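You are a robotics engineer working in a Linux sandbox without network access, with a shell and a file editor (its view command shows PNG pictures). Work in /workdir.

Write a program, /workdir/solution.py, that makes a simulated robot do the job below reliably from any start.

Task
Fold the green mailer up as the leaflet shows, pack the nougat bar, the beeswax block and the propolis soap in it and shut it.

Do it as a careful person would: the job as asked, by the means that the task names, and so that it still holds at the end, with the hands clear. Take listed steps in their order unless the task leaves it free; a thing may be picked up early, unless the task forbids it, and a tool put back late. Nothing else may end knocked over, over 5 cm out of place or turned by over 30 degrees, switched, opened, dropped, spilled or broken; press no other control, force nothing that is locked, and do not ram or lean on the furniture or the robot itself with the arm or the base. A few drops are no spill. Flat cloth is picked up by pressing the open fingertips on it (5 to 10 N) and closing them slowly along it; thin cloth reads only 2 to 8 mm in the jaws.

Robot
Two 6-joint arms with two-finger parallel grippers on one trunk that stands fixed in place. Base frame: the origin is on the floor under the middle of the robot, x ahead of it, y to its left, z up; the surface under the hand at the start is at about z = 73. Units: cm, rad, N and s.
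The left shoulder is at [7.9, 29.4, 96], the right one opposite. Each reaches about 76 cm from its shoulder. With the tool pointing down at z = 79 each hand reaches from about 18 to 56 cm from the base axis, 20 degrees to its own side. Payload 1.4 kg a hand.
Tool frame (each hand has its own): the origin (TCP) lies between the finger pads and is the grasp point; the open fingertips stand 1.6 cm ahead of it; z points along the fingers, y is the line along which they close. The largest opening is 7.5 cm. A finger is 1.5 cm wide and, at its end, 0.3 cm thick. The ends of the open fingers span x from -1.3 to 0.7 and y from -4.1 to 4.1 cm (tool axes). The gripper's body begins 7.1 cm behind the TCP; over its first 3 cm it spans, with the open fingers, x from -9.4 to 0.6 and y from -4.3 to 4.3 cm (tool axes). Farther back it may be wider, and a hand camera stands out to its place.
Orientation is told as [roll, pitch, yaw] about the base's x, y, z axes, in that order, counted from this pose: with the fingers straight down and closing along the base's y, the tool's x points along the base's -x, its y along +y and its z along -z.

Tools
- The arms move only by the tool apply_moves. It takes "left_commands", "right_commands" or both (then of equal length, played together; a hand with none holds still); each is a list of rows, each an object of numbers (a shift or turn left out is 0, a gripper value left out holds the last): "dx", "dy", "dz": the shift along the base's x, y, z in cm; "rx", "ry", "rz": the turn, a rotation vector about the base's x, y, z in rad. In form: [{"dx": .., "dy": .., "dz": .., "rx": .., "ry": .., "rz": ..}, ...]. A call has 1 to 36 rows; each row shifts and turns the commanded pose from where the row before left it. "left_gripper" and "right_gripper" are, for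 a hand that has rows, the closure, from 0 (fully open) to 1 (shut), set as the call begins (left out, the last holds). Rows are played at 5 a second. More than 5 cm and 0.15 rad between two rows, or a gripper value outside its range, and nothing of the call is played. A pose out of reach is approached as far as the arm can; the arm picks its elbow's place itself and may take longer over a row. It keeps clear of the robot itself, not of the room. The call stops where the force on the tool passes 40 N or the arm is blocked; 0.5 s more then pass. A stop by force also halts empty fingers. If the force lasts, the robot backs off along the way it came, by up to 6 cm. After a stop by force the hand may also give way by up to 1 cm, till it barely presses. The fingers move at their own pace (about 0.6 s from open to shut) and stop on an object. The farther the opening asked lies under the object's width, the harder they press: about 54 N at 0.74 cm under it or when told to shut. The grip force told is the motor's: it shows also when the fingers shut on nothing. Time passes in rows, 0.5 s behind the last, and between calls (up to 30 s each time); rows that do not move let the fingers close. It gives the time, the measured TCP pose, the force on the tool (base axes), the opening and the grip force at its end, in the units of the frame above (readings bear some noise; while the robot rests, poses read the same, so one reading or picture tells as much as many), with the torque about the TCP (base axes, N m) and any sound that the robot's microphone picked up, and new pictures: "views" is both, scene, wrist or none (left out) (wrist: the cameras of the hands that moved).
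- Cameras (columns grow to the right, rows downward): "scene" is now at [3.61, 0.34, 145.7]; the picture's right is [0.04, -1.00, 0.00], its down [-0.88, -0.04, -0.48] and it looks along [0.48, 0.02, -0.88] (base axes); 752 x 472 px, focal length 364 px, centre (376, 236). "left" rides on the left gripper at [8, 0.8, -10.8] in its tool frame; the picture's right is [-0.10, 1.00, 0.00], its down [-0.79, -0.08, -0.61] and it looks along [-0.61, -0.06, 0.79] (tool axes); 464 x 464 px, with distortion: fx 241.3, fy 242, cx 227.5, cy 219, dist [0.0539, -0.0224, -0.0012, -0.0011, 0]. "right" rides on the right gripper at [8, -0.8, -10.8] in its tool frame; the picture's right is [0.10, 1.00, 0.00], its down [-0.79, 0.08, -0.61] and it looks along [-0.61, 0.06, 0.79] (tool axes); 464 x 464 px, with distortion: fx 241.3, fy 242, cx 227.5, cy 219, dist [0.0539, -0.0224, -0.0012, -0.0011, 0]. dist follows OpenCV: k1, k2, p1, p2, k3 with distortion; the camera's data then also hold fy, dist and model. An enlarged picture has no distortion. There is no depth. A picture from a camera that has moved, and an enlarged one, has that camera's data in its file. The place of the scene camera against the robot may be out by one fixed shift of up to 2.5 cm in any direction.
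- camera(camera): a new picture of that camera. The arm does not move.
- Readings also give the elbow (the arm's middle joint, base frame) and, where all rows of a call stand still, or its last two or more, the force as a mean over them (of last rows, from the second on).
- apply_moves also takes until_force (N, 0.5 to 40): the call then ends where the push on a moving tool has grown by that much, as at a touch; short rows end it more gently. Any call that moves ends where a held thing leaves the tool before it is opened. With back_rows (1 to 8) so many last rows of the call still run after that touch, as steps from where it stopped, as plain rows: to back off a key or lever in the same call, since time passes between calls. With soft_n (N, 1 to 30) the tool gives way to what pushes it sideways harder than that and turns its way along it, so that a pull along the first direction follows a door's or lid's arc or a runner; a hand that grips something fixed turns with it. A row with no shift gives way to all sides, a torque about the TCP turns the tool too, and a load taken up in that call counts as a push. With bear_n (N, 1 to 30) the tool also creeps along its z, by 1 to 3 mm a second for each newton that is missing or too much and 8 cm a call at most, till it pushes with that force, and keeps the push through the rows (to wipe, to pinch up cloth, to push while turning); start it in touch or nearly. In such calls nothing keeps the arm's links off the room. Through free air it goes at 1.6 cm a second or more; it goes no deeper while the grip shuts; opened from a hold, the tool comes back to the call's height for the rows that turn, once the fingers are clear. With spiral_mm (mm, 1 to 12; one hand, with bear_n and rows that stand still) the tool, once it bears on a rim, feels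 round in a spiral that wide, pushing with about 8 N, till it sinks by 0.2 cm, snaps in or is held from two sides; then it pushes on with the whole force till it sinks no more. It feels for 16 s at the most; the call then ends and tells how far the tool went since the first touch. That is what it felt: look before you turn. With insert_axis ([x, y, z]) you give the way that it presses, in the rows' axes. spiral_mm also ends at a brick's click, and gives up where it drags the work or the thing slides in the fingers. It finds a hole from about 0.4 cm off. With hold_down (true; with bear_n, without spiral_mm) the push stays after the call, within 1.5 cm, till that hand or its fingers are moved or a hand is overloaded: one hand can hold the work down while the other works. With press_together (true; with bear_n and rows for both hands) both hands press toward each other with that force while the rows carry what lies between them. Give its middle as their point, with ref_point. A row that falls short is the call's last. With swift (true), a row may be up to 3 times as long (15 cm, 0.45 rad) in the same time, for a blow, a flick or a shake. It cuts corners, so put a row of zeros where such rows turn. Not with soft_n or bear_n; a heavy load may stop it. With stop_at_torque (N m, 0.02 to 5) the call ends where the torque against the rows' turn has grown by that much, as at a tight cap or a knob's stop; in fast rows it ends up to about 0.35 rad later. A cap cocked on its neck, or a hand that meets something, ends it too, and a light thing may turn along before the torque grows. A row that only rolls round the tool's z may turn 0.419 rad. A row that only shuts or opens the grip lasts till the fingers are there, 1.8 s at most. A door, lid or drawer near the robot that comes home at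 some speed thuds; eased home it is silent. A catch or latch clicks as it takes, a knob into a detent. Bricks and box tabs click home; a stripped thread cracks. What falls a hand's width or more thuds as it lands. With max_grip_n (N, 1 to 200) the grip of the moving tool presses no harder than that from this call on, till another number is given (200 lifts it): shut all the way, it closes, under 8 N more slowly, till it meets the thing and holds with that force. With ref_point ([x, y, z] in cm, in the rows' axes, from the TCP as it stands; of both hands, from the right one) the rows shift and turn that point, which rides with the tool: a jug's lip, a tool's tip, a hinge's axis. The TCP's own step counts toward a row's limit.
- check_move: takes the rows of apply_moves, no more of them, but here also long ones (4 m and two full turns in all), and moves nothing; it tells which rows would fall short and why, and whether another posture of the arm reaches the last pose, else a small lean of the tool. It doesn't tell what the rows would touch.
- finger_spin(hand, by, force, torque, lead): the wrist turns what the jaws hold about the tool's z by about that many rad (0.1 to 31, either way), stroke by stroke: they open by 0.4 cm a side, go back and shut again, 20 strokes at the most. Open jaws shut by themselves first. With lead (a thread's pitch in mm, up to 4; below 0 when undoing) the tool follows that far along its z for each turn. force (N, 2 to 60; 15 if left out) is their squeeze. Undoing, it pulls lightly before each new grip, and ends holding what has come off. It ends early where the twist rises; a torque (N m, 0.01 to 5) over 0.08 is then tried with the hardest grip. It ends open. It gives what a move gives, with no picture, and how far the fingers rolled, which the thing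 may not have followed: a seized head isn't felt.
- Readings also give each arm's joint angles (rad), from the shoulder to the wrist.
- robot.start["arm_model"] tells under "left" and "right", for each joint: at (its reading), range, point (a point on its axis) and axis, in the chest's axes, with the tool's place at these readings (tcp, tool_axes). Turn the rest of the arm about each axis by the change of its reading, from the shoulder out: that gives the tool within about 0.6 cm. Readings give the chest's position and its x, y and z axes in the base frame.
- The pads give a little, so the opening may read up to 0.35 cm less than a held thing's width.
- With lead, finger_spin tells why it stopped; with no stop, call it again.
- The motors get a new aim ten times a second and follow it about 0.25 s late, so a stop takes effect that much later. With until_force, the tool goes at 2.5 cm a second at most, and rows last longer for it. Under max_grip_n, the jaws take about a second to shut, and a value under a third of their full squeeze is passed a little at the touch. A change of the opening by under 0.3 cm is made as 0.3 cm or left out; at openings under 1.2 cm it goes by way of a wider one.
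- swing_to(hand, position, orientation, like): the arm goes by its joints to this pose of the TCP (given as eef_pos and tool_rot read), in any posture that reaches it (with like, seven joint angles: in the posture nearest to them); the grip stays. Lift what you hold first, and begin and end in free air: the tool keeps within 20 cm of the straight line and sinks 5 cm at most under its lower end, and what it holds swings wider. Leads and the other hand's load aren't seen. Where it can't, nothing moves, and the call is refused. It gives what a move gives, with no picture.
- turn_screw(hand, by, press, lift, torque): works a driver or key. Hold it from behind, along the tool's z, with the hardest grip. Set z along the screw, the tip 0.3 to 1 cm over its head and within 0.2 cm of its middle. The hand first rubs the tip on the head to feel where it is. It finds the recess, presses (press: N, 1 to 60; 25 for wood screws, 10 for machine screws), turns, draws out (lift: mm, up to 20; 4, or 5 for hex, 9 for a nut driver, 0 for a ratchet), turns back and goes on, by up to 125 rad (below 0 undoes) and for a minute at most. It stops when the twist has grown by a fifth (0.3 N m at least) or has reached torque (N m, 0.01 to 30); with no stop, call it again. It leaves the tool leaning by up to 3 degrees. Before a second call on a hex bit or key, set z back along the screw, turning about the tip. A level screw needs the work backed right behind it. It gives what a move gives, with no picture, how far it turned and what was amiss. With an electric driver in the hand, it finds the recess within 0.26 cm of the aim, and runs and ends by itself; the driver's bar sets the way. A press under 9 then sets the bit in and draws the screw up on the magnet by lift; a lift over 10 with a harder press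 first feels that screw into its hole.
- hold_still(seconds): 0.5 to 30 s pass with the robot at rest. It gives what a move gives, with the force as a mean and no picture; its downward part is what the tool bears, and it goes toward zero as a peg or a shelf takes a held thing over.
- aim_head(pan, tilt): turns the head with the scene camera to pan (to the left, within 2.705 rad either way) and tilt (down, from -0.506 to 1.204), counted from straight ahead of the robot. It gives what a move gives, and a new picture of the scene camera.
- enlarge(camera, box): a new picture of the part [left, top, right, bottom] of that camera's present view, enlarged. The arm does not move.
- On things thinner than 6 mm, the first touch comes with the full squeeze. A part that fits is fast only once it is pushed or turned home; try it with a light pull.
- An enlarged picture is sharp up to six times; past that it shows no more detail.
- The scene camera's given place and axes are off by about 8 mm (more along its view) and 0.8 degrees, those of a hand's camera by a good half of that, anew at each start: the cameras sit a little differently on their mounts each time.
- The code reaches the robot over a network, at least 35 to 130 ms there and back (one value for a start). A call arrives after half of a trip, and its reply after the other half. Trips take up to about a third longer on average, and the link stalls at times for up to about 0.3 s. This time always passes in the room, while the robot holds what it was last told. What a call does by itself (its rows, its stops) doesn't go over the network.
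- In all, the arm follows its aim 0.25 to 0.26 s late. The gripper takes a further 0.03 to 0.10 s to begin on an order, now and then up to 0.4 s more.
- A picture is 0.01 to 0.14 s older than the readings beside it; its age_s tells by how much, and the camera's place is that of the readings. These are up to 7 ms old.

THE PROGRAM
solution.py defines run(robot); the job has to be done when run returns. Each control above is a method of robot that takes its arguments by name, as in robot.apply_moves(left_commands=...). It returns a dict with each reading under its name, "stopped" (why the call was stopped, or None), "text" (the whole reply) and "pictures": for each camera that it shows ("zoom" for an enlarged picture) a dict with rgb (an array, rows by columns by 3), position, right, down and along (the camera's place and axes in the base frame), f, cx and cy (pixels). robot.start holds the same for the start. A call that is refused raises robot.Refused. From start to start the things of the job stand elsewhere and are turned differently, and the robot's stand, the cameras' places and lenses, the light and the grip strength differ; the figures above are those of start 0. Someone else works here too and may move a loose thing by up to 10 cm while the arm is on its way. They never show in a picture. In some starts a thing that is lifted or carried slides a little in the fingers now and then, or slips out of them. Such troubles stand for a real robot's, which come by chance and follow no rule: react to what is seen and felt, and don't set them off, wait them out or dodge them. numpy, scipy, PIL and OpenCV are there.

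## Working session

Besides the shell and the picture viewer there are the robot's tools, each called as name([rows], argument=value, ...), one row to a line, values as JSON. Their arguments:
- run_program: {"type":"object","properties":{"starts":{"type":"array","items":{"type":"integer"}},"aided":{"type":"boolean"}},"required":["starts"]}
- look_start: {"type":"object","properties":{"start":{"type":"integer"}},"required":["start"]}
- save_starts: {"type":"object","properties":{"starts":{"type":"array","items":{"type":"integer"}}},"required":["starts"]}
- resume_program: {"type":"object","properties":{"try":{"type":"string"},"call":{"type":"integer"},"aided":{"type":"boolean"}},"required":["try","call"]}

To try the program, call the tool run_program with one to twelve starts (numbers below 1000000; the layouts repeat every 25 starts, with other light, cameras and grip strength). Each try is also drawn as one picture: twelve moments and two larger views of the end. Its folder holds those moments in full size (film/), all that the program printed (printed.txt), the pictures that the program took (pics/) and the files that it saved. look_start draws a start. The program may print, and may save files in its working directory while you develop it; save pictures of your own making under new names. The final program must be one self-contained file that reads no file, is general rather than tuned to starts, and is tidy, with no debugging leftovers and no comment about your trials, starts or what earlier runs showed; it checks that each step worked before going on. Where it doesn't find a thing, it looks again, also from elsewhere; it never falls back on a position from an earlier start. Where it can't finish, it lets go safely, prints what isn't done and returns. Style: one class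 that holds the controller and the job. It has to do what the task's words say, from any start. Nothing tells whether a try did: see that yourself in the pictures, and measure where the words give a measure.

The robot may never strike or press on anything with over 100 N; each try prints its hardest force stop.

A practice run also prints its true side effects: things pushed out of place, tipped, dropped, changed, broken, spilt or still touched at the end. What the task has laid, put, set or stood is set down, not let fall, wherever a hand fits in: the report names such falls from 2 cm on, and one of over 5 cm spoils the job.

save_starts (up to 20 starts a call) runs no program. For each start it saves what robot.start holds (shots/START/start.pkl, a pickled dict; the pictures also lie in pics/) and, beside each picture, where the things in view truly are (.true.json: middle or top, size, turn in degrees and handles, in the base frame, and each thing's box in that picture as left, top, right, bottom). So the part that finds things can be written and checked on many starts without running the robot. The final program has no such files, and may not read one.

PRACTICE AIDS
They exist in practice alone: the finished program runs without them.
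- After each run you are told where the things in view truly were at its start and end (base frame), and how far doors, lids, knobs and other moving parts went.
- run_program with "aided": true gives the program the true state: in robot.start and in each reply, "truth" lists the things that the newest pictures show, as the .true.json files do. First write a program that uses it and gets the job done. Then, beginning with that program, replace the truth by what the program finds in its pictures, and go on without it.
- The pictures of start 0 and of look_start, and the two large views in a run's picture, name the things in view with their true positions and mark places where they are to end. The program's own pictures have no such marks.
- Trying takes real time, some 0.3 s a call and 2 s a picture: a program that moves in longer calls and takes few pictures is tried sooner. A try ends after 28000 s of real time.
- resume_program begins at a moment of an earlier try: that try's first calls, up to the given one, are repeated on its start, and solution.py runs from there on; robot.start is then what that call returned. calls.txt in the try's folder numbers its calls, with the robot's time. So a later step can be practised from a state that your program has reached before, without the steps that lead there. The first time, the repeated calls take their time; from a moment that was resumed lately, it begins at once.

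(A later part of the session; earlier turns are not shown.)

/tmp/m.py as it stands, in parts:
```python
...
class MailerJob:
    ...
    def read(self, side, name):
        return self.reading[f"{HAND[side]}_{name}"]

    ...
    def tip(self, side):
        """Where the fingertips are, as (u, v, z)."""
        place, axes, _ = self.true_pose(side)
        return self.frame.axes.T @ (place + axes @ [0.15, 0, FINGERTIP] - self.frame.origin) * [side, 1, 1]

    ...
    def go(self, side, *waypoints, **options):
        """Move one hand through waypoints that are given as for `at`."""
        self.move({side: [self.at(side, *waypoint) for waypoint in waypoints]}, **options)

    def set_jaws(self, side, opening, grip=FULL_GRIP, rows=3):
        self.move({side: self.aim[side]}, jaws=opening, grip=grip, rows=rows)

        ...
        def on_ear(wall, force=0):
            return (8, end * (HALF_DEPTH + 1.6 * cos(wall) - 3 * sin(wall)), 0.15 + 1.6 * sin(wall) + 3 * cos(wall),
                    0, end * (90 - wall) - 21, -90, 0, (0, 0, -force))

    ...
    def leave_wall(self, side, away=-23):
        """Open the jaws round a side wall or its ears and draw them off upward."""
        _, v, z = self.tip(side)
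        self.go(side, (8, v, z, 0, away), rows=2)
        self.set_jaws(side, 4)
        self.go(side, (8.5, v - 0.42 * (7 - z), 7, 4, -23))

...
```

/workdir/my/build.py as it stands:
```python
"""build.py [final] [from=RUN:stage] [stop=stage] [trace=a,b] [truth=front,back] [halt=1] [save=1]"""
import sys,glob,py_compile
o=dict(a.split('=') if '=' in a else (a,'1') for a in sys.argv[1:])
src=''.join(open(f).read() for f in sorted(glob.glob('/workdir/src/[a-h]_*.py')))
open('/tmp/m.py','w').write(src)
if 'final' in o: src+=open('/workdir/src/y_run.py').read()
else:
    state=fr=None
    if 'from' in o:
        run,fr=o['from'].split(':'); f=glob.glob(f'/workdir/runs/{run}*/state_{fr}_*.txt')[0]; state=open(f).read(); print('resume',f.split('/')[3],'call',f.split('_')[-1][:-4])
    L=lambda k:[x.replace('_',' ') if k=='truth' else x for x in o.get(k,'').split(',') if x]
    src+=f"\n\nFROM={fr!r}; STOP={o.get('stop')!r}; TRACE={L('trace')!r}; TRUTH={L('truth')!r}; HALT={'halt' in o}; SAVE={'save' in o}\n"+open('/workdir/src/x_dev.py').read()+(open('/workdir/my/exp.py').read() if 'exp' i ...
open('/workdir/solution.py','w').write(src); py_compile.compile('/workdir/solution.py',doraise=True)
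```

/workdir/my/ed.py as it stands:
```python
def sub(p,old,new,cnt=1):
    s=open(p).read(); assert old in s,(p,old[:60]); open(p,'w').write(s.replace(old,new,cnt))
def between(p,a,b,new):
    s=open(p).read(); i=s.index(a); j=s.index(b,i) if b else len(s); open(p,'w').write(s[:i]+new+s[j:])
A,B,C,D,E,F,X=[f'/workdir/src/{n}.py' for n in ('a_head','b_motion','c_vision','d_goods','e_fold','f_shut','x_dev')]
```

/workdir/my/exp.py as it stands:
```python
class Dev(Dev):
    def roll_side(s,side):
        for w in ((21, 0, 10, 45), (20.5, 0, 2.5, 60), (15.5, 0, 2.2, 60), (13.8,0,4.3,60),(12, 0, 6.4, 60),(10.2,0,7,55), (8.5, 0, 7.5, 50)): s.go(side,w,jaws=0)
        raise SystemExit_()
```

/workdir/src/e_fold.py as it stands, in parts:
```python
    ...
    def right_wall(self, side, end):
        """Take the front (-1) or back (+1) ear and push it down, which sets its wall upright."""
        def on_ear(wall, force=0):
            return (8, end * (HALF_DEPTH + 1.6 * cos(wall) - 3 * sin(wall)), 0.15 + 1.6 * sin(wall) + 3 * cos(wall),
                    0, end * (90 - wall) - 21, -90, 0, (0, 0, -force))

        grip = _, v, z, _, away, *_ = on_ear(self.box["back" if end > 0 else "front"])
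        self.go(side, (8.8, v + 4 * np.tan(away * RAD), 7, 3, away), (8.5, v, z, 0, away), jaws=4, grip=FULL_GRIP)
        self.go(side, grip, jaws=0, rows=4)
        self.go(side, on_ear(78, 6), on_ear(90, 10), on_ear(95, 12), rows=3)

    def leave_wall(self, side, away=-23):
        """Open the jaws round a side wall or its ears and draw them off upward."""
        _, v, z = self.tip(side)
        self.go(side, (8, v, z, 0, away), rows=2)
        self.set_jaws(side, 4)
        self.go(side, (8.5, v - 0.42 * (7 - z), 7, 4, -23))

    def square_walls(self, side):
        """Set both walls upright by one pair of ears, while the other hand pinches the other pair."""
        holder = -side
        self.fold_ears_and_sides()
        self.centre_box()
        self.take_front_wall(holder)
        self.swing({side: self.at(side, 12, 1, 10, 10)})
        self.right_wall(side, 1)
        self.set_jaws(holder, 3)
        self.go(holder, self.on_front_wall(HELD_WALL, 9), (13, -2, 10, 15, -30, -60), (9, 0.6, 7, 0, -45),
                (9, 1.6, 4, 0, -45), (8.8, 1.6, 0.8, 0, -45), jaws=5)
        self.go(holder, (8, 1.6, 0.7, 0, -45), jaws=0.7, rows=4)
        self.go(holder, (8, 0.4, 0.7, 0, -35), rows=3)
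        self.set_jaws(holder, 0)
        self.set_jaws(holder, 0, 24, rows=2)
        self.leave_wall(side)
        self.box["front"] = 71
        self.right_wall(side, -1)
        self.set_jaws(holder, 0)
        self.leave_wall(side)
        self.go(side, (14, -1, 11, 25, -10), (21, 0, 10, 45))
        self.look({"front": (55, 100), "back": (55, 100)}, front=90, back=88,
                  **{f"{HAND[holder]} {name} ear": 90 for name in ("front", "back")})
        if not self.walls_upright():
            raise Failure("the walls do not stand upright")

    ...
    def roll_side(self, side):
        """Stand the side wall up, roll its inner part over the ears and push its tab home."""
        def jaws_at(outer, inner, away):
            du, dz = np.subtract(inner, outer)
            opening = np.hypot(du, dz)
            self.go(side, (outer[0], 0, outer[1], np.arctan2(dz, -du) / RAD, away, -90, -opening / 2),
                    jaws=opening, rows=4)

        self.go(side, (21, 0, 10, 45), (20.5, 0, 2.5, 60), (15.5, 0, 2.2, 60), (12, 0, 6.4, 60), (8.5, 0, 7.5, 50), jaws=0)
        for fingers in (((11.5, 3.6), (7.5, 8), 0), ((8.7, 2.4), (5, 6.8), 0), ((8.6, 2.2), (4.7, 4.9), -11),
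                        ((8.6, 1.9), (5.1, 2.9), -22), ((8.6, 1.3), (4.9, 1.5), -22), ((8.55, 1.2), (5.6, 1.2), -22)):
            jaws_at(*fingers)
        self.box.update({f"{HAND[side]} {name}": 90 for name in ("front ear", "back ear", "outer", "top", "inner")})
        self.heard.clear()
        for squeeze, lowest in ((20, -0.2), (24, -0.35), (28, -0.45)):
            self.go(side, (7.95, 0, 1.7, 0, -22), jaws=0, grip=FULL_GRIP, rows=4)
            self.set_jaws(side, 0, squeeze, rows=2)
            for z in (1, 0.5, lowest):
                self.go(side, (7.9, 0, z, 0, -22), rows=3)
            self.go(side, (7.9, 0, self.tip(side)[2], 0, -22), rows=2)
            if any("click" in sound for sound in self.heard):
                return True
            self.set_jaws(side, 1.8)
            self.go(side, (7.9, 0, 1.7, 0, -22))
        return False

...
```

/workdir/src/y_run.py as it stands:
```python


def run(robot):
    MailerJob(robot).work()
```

```bash
cd /workdir; python - <<'EOF'
exec(open('my/ed.py').read())
sub(E,'''        self.go(side, (21, 0, 10, 45), (20.5, 0, 2.5, 60), (15.5, 0, 2.2, 60), (12, 0, 6.4, 60), (8.5, 0, 7.5, 50), jaws=0)
''','''        self.go(side, (21, 0, 10, 45), (20.5, 0, 2, 60), (15.5, 0, 1.7, 60), jaws=0)
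        self.go(side, (12.6, 0, 1.5, 60), (11.2, 0, 2.5, 60), (10, 0, 3.6, 60), step=0.7)
        self.go(side, (9.5, 0, 6.4, 60), (8.5, 0, 7.5, 50))
''')
sub(E,'''on_ear(78, 6), on_ear(90, 10), on_ear(95, 12), rows=3)''','''on_ear(78, 6), on_ear(90, 10), on_ear(93.5 + 1.5 * end, 11 + end), rows=3)''')
between(E,'    def leave_wall','    def square_walls','''    def leave_wall(self, side, opening):
        """Open the jaws round a side wall or its ears and draw them off upward."""
        _, v, z = self.tip(side)
        self.go(side, (8, v, z, 0, -23), rows=2)
        self.set_jaws(side, opening)
        self.go(side, (8.3, v - 0.42 * (7 - z), 7, 3, -23))

''')
s=open(E).read()
s=s.replace('''        self.leave_wall(side)
        self.box["front"]''','''        self.leave_wall(side, 1.6)
        self.box["front"]''').replace('''        self.leave_wall(side)
        self.go(side, (14, -1, 11, 25, -10), (21''','''        self.leave_wall(side, 1.6)
        self.go(side, (14, -1, 12, 25, -10), (21''').replace('''            self.leave_wall(side)
''','''            self.leave_wall(side, 4)
''')
open(E,'w').write(s)
EOF
python my/build.py from=096_start118:lock_sides halt; python my/plan_test.py 2>&1 | awk '{print $1,$(NF-3),$(NF-2),$(NF-1),$NF, (/NO/?$0:"")}' | sed 's/[a-z]*:[^ ]*>[^ ]*//g' | tr '\n' ';' | cut -c1-900
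```

```text
resume 096_start118 call 249
0  D D 0.1s ;1   D 0.0s ;2   D 0.0s ;3  D D 0.1s ;4  D D 0.1s ;5   D 0.0s ;6  D D 0.1s ;7  D D 0.0s ;8   D 0.0s ;9  D D 0.0s ;10  D D 0.1s ;11  D D 0.0s ;12  D D 0.1s ;13   D 0.0s ;14   D 0.0s ;15   D 0.0s ;16  D D 0.1s ;17   D 0.0s ;18   D 0.1s ;19   D 0.0s ;20  D D 0.1s ;21  D D 0.0s ;22   D 0.0s ;23   D 0.0s ;24  D D 0.1s ;
```

resume_program(try="096_start118", call=249, aided=true)

```text
start 118: the program ran to its end; ended at 417 s after 29 calls; force stops 0; side effects: parcel left front ear is still touched; parcel left back ear is still touched; picture: runs/100_start118/film.png
truly, at the start (base frame, cm): green mailer middle [47.8, -5.4, 73.1], turned 9.0 degrees; nougat bar middle [63.6, 17.9, 73.8], turned -167.0 degrees; green mailer inside top [47.7, -5.0, 73.3], turned 9.0 degrees; beeswax block middle [50.0, 23.9, 73.8], turned -156.0 degrees; propolis soap middle [42.7, -33.5, 73.9], turned 118.0 degrees; green mailer left front ear middle [38.9, -13.7, 73.1], turned to -0.0 degrees (shut 90.0, open 0.0); green mailer left wall top middle [34.4, -7.4, 73.1], turned to -0.0 degrees (shut 90.0, open 0.0); green mailer left outer wall middle [37.1, -7.0, 73.1], turned to -0.0 degrees (shut 90.0, open 0.0); green mailer left inner wall middle [31.8, -7.8, 73.1], turned to 0.0 degrees (shut 90.0, open 0.0); green mailer front wall middle [48.8, -12.4, 73.1], turned to 0.0 degrees (shut 90.0, open 0.0); green mailer left back ear middle [36.9, -0.1, 73.1], turned to 0.0 degrees (shut 90.0, open 0.0); green mailer back wall middle [46.7, 1.6, 73.1], turned to -0.0 degrees (shut 90.0, open 0.0); green mailer left lid wing middle [36.9, 7.1, 73.1], turned to 0.0 degrees (shut 90.0, open 0.0);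 green mailer right front ear middle [58.6, -10.8, 73.1], turned to -0.0 degrees (shut 90.0, open 0.0); green mailer right outer wall middle [58.4, -3.8, 73.1], turned to -0.0 degrees (shut 90.0, open 0.0); green mailer lid middle [45.7, 8.4, 73.1], turned to -0.0 degrees (shut 90.0, open 0.0)
truly, at the end (base frame, cm): green mailer middle [39.9, -0.7, 73.3], turned -88.0 degrees; nougat bar middle [40.1, 47.8, 73.8], turned 165.0 degrees; green mailer inside top [40.3, -0.7, 73.4], turned -88.0 degrees; beeswax block middle [40.0, 36.0, 73.8], turned 164.0 degrees; propolis soap middle [38.7, -37.5, 73.9], turned -166.0 degrees; green mailer left outer wall middle [39.6, 9.8, 74.3], turned to 24.6 degrees (shut 90.0, open 0.0); green mailer left front ear middle [36.5, 7.2, 75.9], turned to 88.5 degrees (shut 90.0, open 0.0); green mailer left back ear middle [42.4, 7.4, 75.6], turned to 88.9 degrees (shut 90.0, open 0.0); green mailer left wall top middle [39.5, 12.3, 75.5], turned to 1.3 degrees (shut 90.0, open 0.0); green mailer left inner wall middle [39.4, 14.7, 76.7], turned to 1.3 degrees (shut 90.0, open 0.0); green mailer front wall middle [34.8, -0.9, 75.6], turned to 79.4 degrees (shut 90.0, open 0.0); green mailer back wall middle [44.6, -0.6, 75.7], turned to 88.3 degrees (shut 90.0, open 0.0); green mailer left lid wing middle [45.8, 8.3, 82.5], turned to 0.2 degrees (shut 90.0, open 0.0); green mailer right inner wall middle [40.4, -16.0, 76.8], turned to 1.4 degrees (shut 90.0, open 0.0); green mailer lid middle [46.0, -0.5, 82.4], turned to -15.9 degrees (shut 90.0, open 0.0); green mailer right wall top middle [40.3, -13.6, 75.5], turned to 1.3 degrees (shut 90.0, open 0.0)
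truly, parts that move: green mailer left front ear turns from 90 (shut) to 0 (open) degrees: -0 at the start, -0 to 89.8 on the way, 88.5 at the end; green mailer left wall top turns from 90 (shut) to 0 (open) degrees: -0 at the start, -0 to 1.3 on the way, 1.3 at the end; green mailer left outer wall turns from 90 (shut) to 0 (open) degrees: -0 at the start, -0 to 39.9 on the way, 24.6 at the end; green mailer left inner wall turns from 90 (shut) to 0 (open) degrees: 0 at the start, 0 to 1.4 on the way, 1.3 at the end; green mailer front wall turns from 90 (shut) to 0 (open) degrees: 0 at the start, 0 to 80.5 on the way, 79.4 at the end; green mailer left back ear turns from 90 (shut) to 0 (open) degrees: 0 at the start, 0 to 89.5 on the way, 88.9 at the end; green mailer back wall turns from 90 (shut) to 0 (open) degrees: -0 at the start, -0 to 88.3 on the way, 88.3 at the end; green mailer left lid wing turns from 90 (shut) to 0 (open) degrees: 0 at the start, 0 to 0.2 on the way, 0.2 at the end
trying again: the walls do not stand upright
```

```bash
cd /workdir; cut -c1-150 runs/100*/log.txt | grep -v "^ G" | head -30
```

```text
== lock_sides call 249 t 0
 L254 take_front_wall:1226 [39.7,-0.1,-89.1] 0.99 d[0.2,0.6,0.9] t1
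 L276 square_walls:1339 [40.1,-0.1,-87.8] 0.95 d[0.2,0.6,0.2] F=80/79 B=87/88 Lo(40/25)
 LET GO 276 Failure('the walls do not stand upright')
d[0.2,0.6,0.2] Lo(40/25)
END 277 416.6 5
F=79 B=88 L=-16 Lfe=88 Lbe=89 Lo=25 Lt=1 Li=1 Lw=0 Rt=1 Ri=1
```

```bash
cd /workdir && wc -l src/*.py
```

```text
  172 src/a_head.py
  195 src/b_motion.py
  453 src/c_vision.py
  173 src/d_goods.py
  398 src/e_fold.py
  292 src/f_shut.py
   21 src/x_collect.py
  102 src/x_dev.py
    4 src/y_run.py
 1810 total
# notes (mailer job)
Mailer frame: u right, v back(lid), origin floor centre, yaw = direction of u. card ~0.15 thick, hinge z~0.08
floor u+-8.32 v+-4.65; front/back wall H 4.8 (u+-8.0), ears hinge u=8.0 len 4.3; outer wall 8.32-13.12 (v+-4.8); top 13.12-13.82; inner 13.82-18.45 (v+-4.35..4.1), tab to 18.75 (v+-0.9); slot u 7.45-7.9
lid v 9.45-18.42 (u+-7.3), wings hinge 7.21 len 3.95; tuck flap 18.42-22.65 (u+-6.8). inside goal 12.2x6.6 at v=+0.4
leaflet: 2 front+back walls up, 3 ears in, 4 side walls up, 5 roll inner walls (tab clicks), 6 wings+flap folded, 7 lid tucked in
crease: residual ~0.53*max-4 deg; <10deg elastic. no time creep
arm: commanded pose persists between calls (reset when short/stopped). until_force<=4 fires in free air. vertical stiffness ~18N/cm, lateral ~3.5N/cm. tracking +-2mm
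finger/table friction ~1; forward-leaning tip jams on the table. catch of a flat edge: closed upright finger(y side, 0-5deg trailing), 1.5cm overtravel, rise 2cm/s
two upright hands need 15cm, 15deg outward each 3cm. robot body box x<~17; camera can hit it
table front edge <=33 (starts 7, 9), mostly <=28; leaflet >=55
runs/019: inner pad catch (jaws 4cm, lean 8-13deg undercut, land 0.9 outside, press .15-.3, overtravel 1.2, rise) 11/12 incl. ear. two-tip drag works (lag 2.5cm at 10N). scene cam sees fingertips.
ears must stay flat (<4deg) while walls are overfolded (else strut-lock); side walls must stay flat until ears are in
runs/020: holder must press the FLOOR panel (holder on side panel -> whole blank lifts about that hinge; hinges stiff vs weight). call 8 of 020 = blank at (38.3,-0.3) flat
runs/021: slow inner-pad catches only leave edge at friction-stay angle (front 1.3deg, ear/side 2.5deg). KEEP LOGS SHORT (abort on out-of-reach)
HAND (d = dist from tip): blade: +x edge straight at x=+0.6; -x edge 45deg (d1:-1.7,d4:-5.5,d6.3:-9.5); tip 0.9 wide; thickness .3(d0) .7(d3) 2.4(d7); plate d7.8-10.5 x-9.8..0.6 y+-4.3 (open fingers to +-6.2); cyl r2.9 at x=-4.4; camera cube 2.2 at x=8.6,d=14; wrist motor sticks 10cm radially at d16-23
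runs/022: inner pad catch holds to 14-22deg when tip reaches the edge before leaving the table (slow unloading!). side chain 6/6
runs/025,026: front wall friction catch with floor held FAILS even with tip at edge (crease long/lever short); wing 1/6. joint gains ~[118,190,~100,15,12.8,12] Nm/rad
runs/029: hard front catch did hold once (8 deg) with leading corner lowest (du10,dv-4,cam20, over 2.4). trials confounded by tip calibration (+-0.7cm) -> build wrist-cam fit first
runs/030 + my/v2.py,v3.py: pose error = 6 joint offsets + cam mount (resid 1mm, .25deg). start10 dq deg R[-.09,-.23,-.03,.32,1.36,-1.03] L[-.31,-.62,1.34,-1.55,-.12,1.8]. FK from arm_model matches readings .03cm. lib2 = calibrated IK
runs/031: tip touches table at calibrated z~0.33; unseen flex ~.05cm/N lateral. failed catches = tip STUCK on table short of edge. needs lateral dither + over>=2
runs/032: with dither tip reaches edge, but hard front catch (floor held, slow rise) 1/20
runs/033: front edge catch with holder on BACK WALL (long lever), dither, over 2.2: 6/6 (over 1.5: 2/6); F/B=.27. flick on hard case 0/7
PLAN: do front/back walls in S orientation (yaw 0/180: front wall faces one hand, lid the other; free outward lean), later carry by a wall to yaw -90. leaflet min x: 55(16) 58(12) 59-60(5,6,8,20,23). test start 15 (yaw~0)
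runs/034,035: start15 LEFT arm is really ~6.5deg off (not due to joint limit) -> wrist fit needs coarse +-60px search. far+high+upright hits joint 4 end
```

```bash
cd /workdir && cat src/e_fold.py
```

```text
    # ------------------------------------------------- moving the flat blank

    def box_place(self):
        return np.array([self.box[key] for key in PLACE])

    def sideways_place(self):
        """The place at which the front wall faces one hand and the lid the other."""
        return np.array([self.home, 0, self.box["yaw"] - wrap(self.box["yaw"], 180)])

    def drag_poses(self, side, track, away, cam):
        """A fingertip's way down onto the blank and along a track, led by the friction."""
        frames = [table_frame(x, y, -90) for x, y, _ in track]
        poses = [self.at(side, 0, 0, z, 20, away, cam, frame=frames[0]) for z in (5, 1.2)]
        for frame, heading in zip(frames, [np.zeros(3), *np.diff(track, axis=0)]):
            pull = frame.axes.T @ heading * [side, 1, 0] / max(np.linalg.norm(heading), 0.2)
            poses.append(self.at(side, 0, 0, 0.1, 20, away, cam, push=7 * (0.65 * pull - UP), frame=frame))
        return poses

    def drag_paths(self, start, end):
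        """Paths on which two fingertips slide the blank from one place to the other, or None."""
        frames = [table_frame(*(start + (end - start) * share)) for share in np.linspace(0, 1, 9)]
        tracks = [np.array([self.point(*spot, frame) for frame in frames]) for spot in DRAG_SPOTS]
        pairs = [pair for pair in permutations(tracks, 2) if (pair[1] - pair[0])[:, 1].min() > 12.5]

        def cost(pair):
            strain = sum(np.hypot(track[:, 0] - 40, (track[:, 1] + 12 * side) / 2).max() ** 2
                         for side, track in zip(SIDES, pair))
            return np.sqrt(strain) + 3000 / np.linalg.norm(pair[1][0] - pair[0][0]) ** 2

        for pair in sorted(pairs, key=cost)[:8]:
            paths = {}
            for side, track in zip(SIDES, pair):
                trailing = np.clip(1.5 * (track[-1, 0] - track[0, 0]) - 8, -18, 5)
                for away in (trailing, trailing - 10, trailing - 20):
                    poses = self.drag_poses(side, track, away, -45 if track[:, 0].min() < 33 else -80)
                    if self.room(side, [poses[0], poses[2], poses[-1]]) > 4:
                        paths[side] = poses
                        break
            if len(paths) == 2 and self.reachable(
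                    {side: self.swing_path(side, poses[0]) + poses[2::2] for side, poses in paths.items()}):
                return paths
        return None

    def drag_blank(self):
        """One stroke toward the sideways place."""
        start = self.box_place()
        way = self.sideways_place() - start
        way[2] /= max(1, np.ceil(abs(way[2]) / 48))
        paths = self.drag_paths(start, start + way) or self.drag_paths(start, start + way / 2)
        if paths is None:
            raise Failure("the blank is out of reach")
        self.swing({side: poses[0] for side, poses in paths.items()}, jaws=0, grip=FULL_GRIP)
        self.check_place(1.5)
        self.move({side: poses[1] for side, poses in paths.items()})
        self.move({side: poses[2] for side, poses in paths.items()}, step=0.6)
        self.touches += [(side, self.joints(side)) for side in SIDES]
        self.move({side: poses[3:] for side, poses in paths.items()}, step=1.2)
        for _ in range(2):
            lags = {side: (poses[-1].place - self.true_pose(side).place) * [1, 1, 0] for side, poses in paths.items()}
            self.move({side: self.aim[side]._replace(place=self.aim[side].place + lag) for side, lag in lags.items()},
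                      step=0.8)
        self.lift_off(*SIDES)
        self.ready(*SIDES)
        self.look()

    def lies_sideways(self, slack=1.0):
        return (np.abs(self.sideways_place() - self.box_place()) < slack * np.array([1.2, 2, 6])).all()

    def lay_sideways(self, slack=1.0):
        self.repeat(self.drag_blank, lambda: self.lies_sideways(slack), self.look, tries=8)
        self.front_side = RIGHT if abs(wrap(self.box["yaw"])) < 90 else LEFT
        self.update_frame()

    # ---------------------------------------------------- front and back wall

    def press_down(self, side, u, out, push):
        """Hold the card down with the closed fingertips."""
        self.go(side, (u, FOLD_LINE, 3.5, out), (u, FOLD_LINE, 1.2, out), jaws=0)
        self.go(side, (u, FOLD_LINE, 0.1, out, 0, -90, 0, (0, 0, -3)), step=0.7)
        self.go(side, (u, FOLD_LINE, 0.1, out, 0, -90, 0, push), step=1)

    def lift_off(self, *sides):
        """Take the load off the fingertips, then raise them."""
        rest = {side: self.true_pose(side) for side in sides}
        self.move({side: [pose._replace(place=pose.place + UP * z) for z in (0.3, 3.5)]
                   for side, pose in rest.items()}, step=1.2)

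    @staticmethod
    def behind_wall(angle, radius, out, stiffness=0):
        """The waypoint of a fingertip that folds the wall on its side of the sideways blank."""
        force, bearing = stiffness * (0.47 * angle + 5) * RAD / radius, min(angle, 140)
        return (HALF_DEPTH + radius * cos(angle) + 0.15 * sin(angle), FOLD_LINE,
                0.08 + radius * sin(angle) - 0.15 * cos(angle), out, 0, -90, 0,
                (-force * sin(bearing), 0, force * cos(bearing)))

    def lift_front_edge(self, depth):
        """Push a finger pad against the front edge and raise it, so that the back crease keeps a bend."""
        side = self.front_side

        def pad(u, v, z, force=0.0, angle=0):
            return u, FOLD_LINE + v, z, 8.5, 0, -90, -1.5, (-force * cos(angle), 0, -force * sin(angle))

        def lifted(angle, force=7.5, radius=14.05):
            return pad(radius * cos(angle) - HALF_DEPTH, 0, radius * sin(angle), force, angle * 0.6)

        self.go(side, pad(10.3, 1, 3), pad(10.3, 1, 1.4), jaws=3)
        self.go(side, pad(10.3, 1, -depth), pad(9.4, -0.6, -depth, 2.5), pad(9.4, 0.4, -depth, 5),
                pad(9.4, 0, -depth, 7.5), step=0.6)
        self.go(side, pad(9.4, 0, 0.7, 7.5), rows=8)
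        self.go(side, lifted(10), step=0.6)
        self.go(side, lifted(20), lifted(32), lifted(44), step=1.2)
        u, _, z = self.tip(side)
        if np.hypot(u + 1.5 + HALF_DEPTH, z) < 13:
            self.go(side, pad(11, 0, 8))
            return False
        self.go(side, lifted(30), lifted(20, 5), lifted(18, 0, 16.5), step=1.5)
        return True

    def fold_front_wall(self):
        self.lay_sideways(slack=2)
        hand, holder = self.front_side, -self.front_side
        self.swing({holder: self.at(holder, 8, FOLD_LINE, 7, 20)}, jaws=0, grip=FULL_GRIP)
        self.press_down(holder, 7, 20, (-3, 0, -18))
        self.check_place(1.5)
        self.swing({hand: self.at(hand, 11, FOLD_LINE, 6, 8)})
        if not any(self.lift_front_edge(depth) for depth in (0.2, 0.4, 0.05)):
            raise Failure("the front edge does not come up")
        self.go(hand, (11, FOLD_LINE, 2, 55), (7.3, FOLD_LINE, 1, 55), jaws=0)
        self.lift_off(holder)
        self.press_down(holder, 0, 25, (-5, 0, -20))
        for angles in ((45, 70, 90), (110, 128), (142,), (152,)):
            self.go(hand, *(self.behind_wall(angle, 3.6, np.interp(angle, (45, 110), (55, 40)), 12)
                            for angle in angles), step=1)
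        self.go(hand, *(self.behind_wall(angle, radius, 40)
                        for angle, radius in ((130, 3.6), (100, 3.6), (70, 4), (55, 6), (60, 9))), step=1.5)
        self.ready(hand)
        self.look({"front": (0, 90), "back": (0, 30)}, front=70, back=14)
        self.lift_off(holder)
        self.go(holder, (12, FOLD_LINE, 9, 35), (25, FOLD_LINE, 9, 45))

    def fold_back_wall(self):
        hand, holder = -self.front_side, self.front_side
        if not self.lies_sideways(slack=2):
            self.carry_box(holder, (5.25, -1, 1.8, 18, 0, -90), self.sideways_place())
            self.ready(holder)
            self.look()
        self.swing({hand: self.at(hand, 26, FOLD_LINE, 9, 55), holder: self.at(holder, 6, FOLD_LINE, 10, 25)},
                   jaws=0, grip=FULL_GRIP)
        self.go(holder, (2, FOLD_LINE, 7, 25))
        self.press_down(holder, 0, 25, (-3, 0, -14))
        self.check_place(1.5, {"back": (0, 60)})
        self.go(hand, (25, FOLD_LINE, 2.6, 60), (17.5, FOLD_LINE, 2.4, 60))
        for arc in (((35, 12.5), (55, 12), (60, 8), (68, 4.2)), ((90, 3.7), (110, 3.7), (128, 3.7)),
                    ((142, 3.7),), ((152, 3.7),)):
            self.go(hand, *(self.behind_wall(angle, radius, np.interp(angle, (70, 110), (60, 48)), 16)
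                            for angle, radius in arc), step=1.5)
        self.go(hand, *(self.behind_wall(angle, radius, 50)
                        for angle, radius in ((130, 3.7), (100, 3.7), (70, 4), (45, 5), (25, 9))), step=1.5)
        self.go(hand, (20, FOLD_LINE, 6, 40), (28, FOLD_LINE, 12, 20))
        self.lift_off(holder)
        self.go(holder, (3, FOLD_LINE, 9, 25), (16, FOLD_LINE, 12, 20))
        self.look({"back": (0, 90), "lid": (-45, 10), "front": (40, 90)}, back=68, lid=-18)

    def look_at_ends(self):
        self.look({"front": (0, 90), "back": (0, 90), "lid": (-45, 10)})

    def fold_ends(self):
        self.repeat(self.fold_front_wall, lambda: self.box["front"] > 50, self.look_at_ends)
        self.repeat(self.fold_back_wall, lambda: self.box["back"] > 50, self.look_at_ends)

    def carry_box(self, side, grip, goal):
        """Take the box by its front wall at the waypoint `grip` and set it down at the goal."""
        start, (u, v, z, *slant) = self.box_place(), grip
        goal = start + wrap(goal - start)

        def poses(share, lift=0.0):
            x, y, yaw = start + (goal - start) * share
            return self.at(side, u, v, z + lift, *slant, frame=table_frame(x, y, yaw - 90 * self.front_side))

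        def above(pose, z):
            return pose._replace(place=pose.place + z * pose.axes[:, 2] / pose.axes[2, 2])

        self.swing({side: above(poses(0), 8)}, jaws=3, grip=FULL_GRIP)
        self.move({side: [above(poses(0), 5), poses(0)]})
        self.set_jaws(side, 0, 30, rows=4)
        self.move({side: [poses(share, 0.3) for share in np.linspace(0, 1, 9)[1:]] + [poses(1)]}, carrying=True)
        self.set_jaws(side, 2.5)
        self.move({side: above(poses(1), 8)})
        self.box.update(zip(PLACE, goal))

    def turn_box(self):
        """One stroke that turns the front wall toward the robot."""
        side, (_, _, yaw) = self.front_side, self.box_place()
        first_half = abs(wrap(yaw + 90)) > 55
        grip = (5.25, -1, 1.8, 18, 0, -90) if first_half else (5.25, 3, 1.8, 18, 0, 90)
        self.carry_box(side, grip, np.array([self.home, 0, 35 * side * first_half - 90]))
        self.go(side, (12, 0, 12, 18, 0, -20 if first_half else 70))
        self.look()

    def face_front(self):
        self.repeat(self.turn_box, lambda: abs(wrap(self.box["yaw"] + 90)) < 8, self.look, tries=4)
        self.ready(*SIDES)
        self.front_side = 0
        self.look_at_ends()

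    def centre_box(self):
        """Bring the box back to the work place if it has strayed."""
        def carry():
            side = RIGHT if self.box["y"] < 0 else LEFT
            self.ready(-side)
            self.carry_box(side, self.on_front_wall(self.box["front"], 2.9), goal)
            self.go(side, (14, -5, 12, 30, 0, 0))
            self.ready(side)
            self.look()

        goal = np.array([self.home, 0, -90])
        self.repeat(carry, lambda: (np.abs(wrap(goal - self.box_place())) < [1.8, 2.5, 7]).all(), self.look)

    # ---------------------------------------------------- ears and side walls

    @staticmethod
    def on_front_wall(angle, radius=1.6):
        """The waypoint of a hand that holds the front wall from above."""
        return 3.6 + (radius - 1.6) * 0.62, -HALF_DEPTH - radius * cos(angle), 0.08 + radius * sin(angle), 32, angle - 90, 0

    def take_front_wall(self, side):
        angle = self.box["front"]
        self.swing({side: self.at(side, *self.on_front_wall(angle, 11))}, jaws=3, grip=FULL_GRIP)
        self.go(side, self.on_front_wall(angle, 6), self.on_front_wall(angle))
        self.set_jaws(side, 0, rows=4)
        self.go(side, self.on_front_wall(HELD_WALL), rows=2)
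        self.check_place(1.5, front=HELD_WALL)

    def leave_front_wall(self, side):
        self.set_jaws(side, 3)
        self.go(side, self.on_front_wall(HELD_WALL, 10))

    def fold_ear(self, side, end):
        """Sweep the front (-1) or back (+1) ear inward with the closed fingers."""
        wall = self.box["back" if end > 0 else "front"]

        def behind(angle, radius=3.1):
            depth = radius * sin(angle) - 0.35 * cos(angle)
            return (8 + radius * cos(angle) + 0.35 * sin(angle), end * (HALF_DEPTH + 1.8 * cos(wall) - depth * sin(wall)),
                    0.08 + 1.8 * sin(wall) + depth * cos(wall), 50, 0, 0)

        self.swing({side: self.at(side, 16, end * 7, 8, 50, 0, 0)}, jaws=0)
        self.go(side, (14, end * 7, 2, 50, 0, 0), behind(-15))
        self.go(side, *map(behind, (30, 60, 90, 115, 135, 150)), step=1.3)
        self.go(side, behind(120), behind(85, 3.3), behind(55, 4), (14, end * 2, 5, 50, 0, 0), step=1.5)

    def fold_ears(self, side):
        ears = {end: f"{HAND[side]} {name} ear" for end, name in ((-1, "front"), (1, "back"))}
        for _ in range(3):
            unfolded = [end for end, ear in ears.items() if self.box[ear] < 52]
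            if not unfolded:
                return
            for end in unfolded:
                self.fold_ear(side, end)
            self.go(side, (20, 0, 8, 50, 0, -20))
            self.look({"back": (45, 90), **dict.fromkeys(ears.values(), (0, 100))}, **dict.fromkeys(ears.values(), 70))
        if min(self.box[ear] for ear in ears.values()) < 45:
            raise Failure(f"the {HAND[side]} ears do not stay in")

    def raise_side(self, side):
        """Tilt the box by its front wall, get the fingers under the side wall and crease it."""
        v, outer, level = -1.8, f"{HAND[side]} outer", self.at(-side, *self.on_front_wall(HELD_WALL))
        tilted = swung(level, self.point(-side * 8.32, 0, 0), self.frame.axes[:, 1], -side * 8)
        for _ in range(3):
            self.swing({side: self.at(side, 21, v, 7, 60)}, jaws=0)
            self.move({-side: tilted})
            self.go(side, (21, v, 4, 60), (20, v, 1.5, 60), (16, v, 1.5, 60))
            self.move({-side: level, side: self.at(side, 15, v, 3.6, 60)}, rows=3)
            self.go(side, (12, v, 6.4, 60), (8.3, v, 7.5, 50), step=1.5)
            self.go(side, (13, v, 6.4, 60), (18, v, 4.5, 60), (20, v, 6, 55), (23, v, 11, 40))
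            self.look({outer: (0, 90)}, **{outer: 40})
            if self.box[outer] > 20:
                return
        raise Failure(f"the {HAND[side]} side wall does not stay raised")

    def look_at_walls(self):
        ranges = {"front": (45, 95), "back": (45, 95)}
        for hand in HAND.values():
            ranges.update({f"{hand} front ear": (0, 100), f"{hand} back ear": (0, 100), f"{hand} outer": (0, 90)})
        self.look(ranges)

    def fold_ears_and_sides(self):
        def folded(side, with_wall):
            hand = HAND[side]
            return (min(self.box[f"{hand} front ear"], self.box[f"{hand} back ear"]) > 45
                    and (not with_wall or self.box[f"{hand} outer"] > 14))

        def fold(side, with_wall):
            self.centre_box()
            self.take_front_wall(-side)
            self.fold_ears(side)
            if with_wall:
                self.raise_side(side)
            self.leave_front_wall(-side)
            self.ready(*SIDES)
            self.look_at_walls()

        for step in ((RIGHT, False), (LEFT, True), (RIGHT, True)):
            self.repeat(lambda: fold(*step), lambda: folded(*step), self.look_at_walls)

    def right_wall(self, side, end):
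        """Take the front (-1) or back (+1) ear and push it down, which sets its wall upright."""
        def on_ear(wall, force=0):
            return (8, end * (HALF_DEPTH + 1.6 * cos(wall) - 3 * sin(wall)), 0.15 + 1.6 * sin(wall) + 3 * cos(wall),
                    0, end * (90 - wall) - 21, -90, 0, (0, 0, -force))

        grip = _, v, z, _, away, *_ = on_ear(self.box["back" if end > 0 else "front"])
        self.go(side, (8.8, v + 4 * np.tan(away * RAD), 7, 3, away), (8.5, v, z, 0, away), jaws=4, grip=FULL_GRIP)
        self.go(side, grip, jaws=0, rows=4)
        self.go(side, on_ear(78, 6), on_ear(90, 10), on_ear(93.5 + 1.5 * end, 11 + end), rows=3)

    def leave_wall(self, side, opening):
        """Open the jaws round a side wall or its ears and draw them off upward."""
        _, v, z = self.tip(side)
        self.go(side, (8, v, z, 0, -23), rows=2)
        self.set_jaws(side, opening)
        self.go(side, (8.3, v - 0.42 * (7 - z), 7, 3, -23))

    def square_walls(self, side):
        """Set both walls upright by one pair of ears, while the other hand pinches the other pair."""
        holder = -side
        self.fold_ears_and_sides()
        self.centre_box()
        self.take_front_wall(holder)
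        self.swing({side: self.at(side, 12, 1, 10, 10)})
        self.right_wall(side, 1)
        self.set_jaws(holder, 3)
        self.go(holder, self.on_front_wall(HELD_WALL, 9), (13, -2, 10, 15, -30, -60), (9, 0.6, 7, 0, -45),
                (9, 1.6, 4, 0, -45), (8.8, 1.6, 0.8, 0, -45), jaws=5)
        self.go(holder, (8, 1.6, 0.7, 0, -45), jaws=0.7, rows=4)
        self.go(holder, (8, 0.4, 0.7, 0, -35), rows=3)
        self.set_jaws(holder, 0)
        self.set_jaws(holder, 0, 24, rows=2)
        self.leave_wall(side, 1.6)
        self.box["front"] = 71
        self.right_wall(side, -1)
        self.set_jaws(holder, 0)
        self.leave_wall(side, 1.6)
        self.go(side, (14, -1, 12, 25, -10), (21, 0, 10, 45))
        self.look({"front": (55, 100), "back": (55, 100)}, front=90, back=88,
                  **{f"{HAND[holder]} {name} ear": 90 for name in ("front", "back")})
        if not self.walls_upright():
            raise Failure("the walls do not stand upright")

    def walls_upright(self):
        return min(self.box["front"], self.box["back"]) > 82

    def roll_side(self, side):
        """Stand the side wall up, roll its inner part over the ears and push its tab home."""
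        def jaws_at(outer, inner, away):
            du, dz = np.subtract(inner, outer)
            opening = np.hypot(du, dz)
            self.go(side, (outer[0], 0, outer[1], np.arctan2(dz, -du) / RAD, away, -90, -opening / 2),
                    jaws=opening, rows=4)

        self.go(side, (21, 0, 10, 45), (20.5, 0, 2, 60), (15.5, 0, 1.7, 60), jaws=0)
        self.go(side, (12.6, 0, 1.5, 60), (11.2, 0, 2.5, 60), (10, 0, 3.6, 60), step=0.7)
        self.go(side, (9.5, 0, 6.4, 60), (8.5, 0, 7.5, 50))
        for fingers in (((11.5, 3.6), (7.5, 8), 0), ((8.7, 2.4), (5, 6.8), 0), ((8.6, 2.2), (4.7, 4.9), -11),
                        ((8.6, 1.9), (5.1, 2.9), -22), ((8.6, 1.3), (4.9, 1.5), -22), ((8.55, 1.2), (5.6, 1.2), -22)):
            jaws_at(*fingers)
        self.box.update({f"{HAND[side]} {name}": 90 for name in ("front ear", "back ear", "outer", "top", "inner")})
        self.heard.clear()
        for squeeze, lowest in ((20, -0.2), (24, -0.35), (28, -0.45)):
            self.go(side, (7.95, 0, 1.7, 0, -22), jaws=0, grip=FULL_GRIP, rows=4)
            self.set_jaws(side, 0, squeeze, rows=2)
            for z in (1, 0.5, lowest):
                self.go(side, (7.9, 0, z, 0, -22), rows=3)
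            self.go(side, (7.9, 0, self.tip(side)[2], 0, -22), rows=2)
            if any("click" in sound for sound in self.heard):
                return True
            self.set_jaws(side, 1.8)
            self.go(side, (7.9, 0, 1.7, 0, -22))
        return False

    def lock_sides(self):
        self.repeat(lambda: self.square_walls(RIGHT), self.walls_upright, self.look_at_walls, tries=5)
        if not self.roll_side(RIGHT):
            raise Failure("the right side wall did not click")
        _, v, _ = self.tip(LEFT)
        self.set_jaws(LEFT, 4)
        self.go(LEFT, (8.5, v - 1, 7, 0, -35), (14, -1, 11, 25, -10))
        self.go(LEFT, (21, 0, 10, 45))
        self.look()
        if not self.roll_side(LEFT):
            raise Failure("the left side wall did not click")
        for side in SIDES:
            self.leave_wall(side, 4)
            self.go(side, (14, -1, 11, 25, -10))
        self.ready(*SIDES)
        self.look({"lid": (-45, 20)}, front=90, back=90)
        self.todo.remove("fold the mailer")
```

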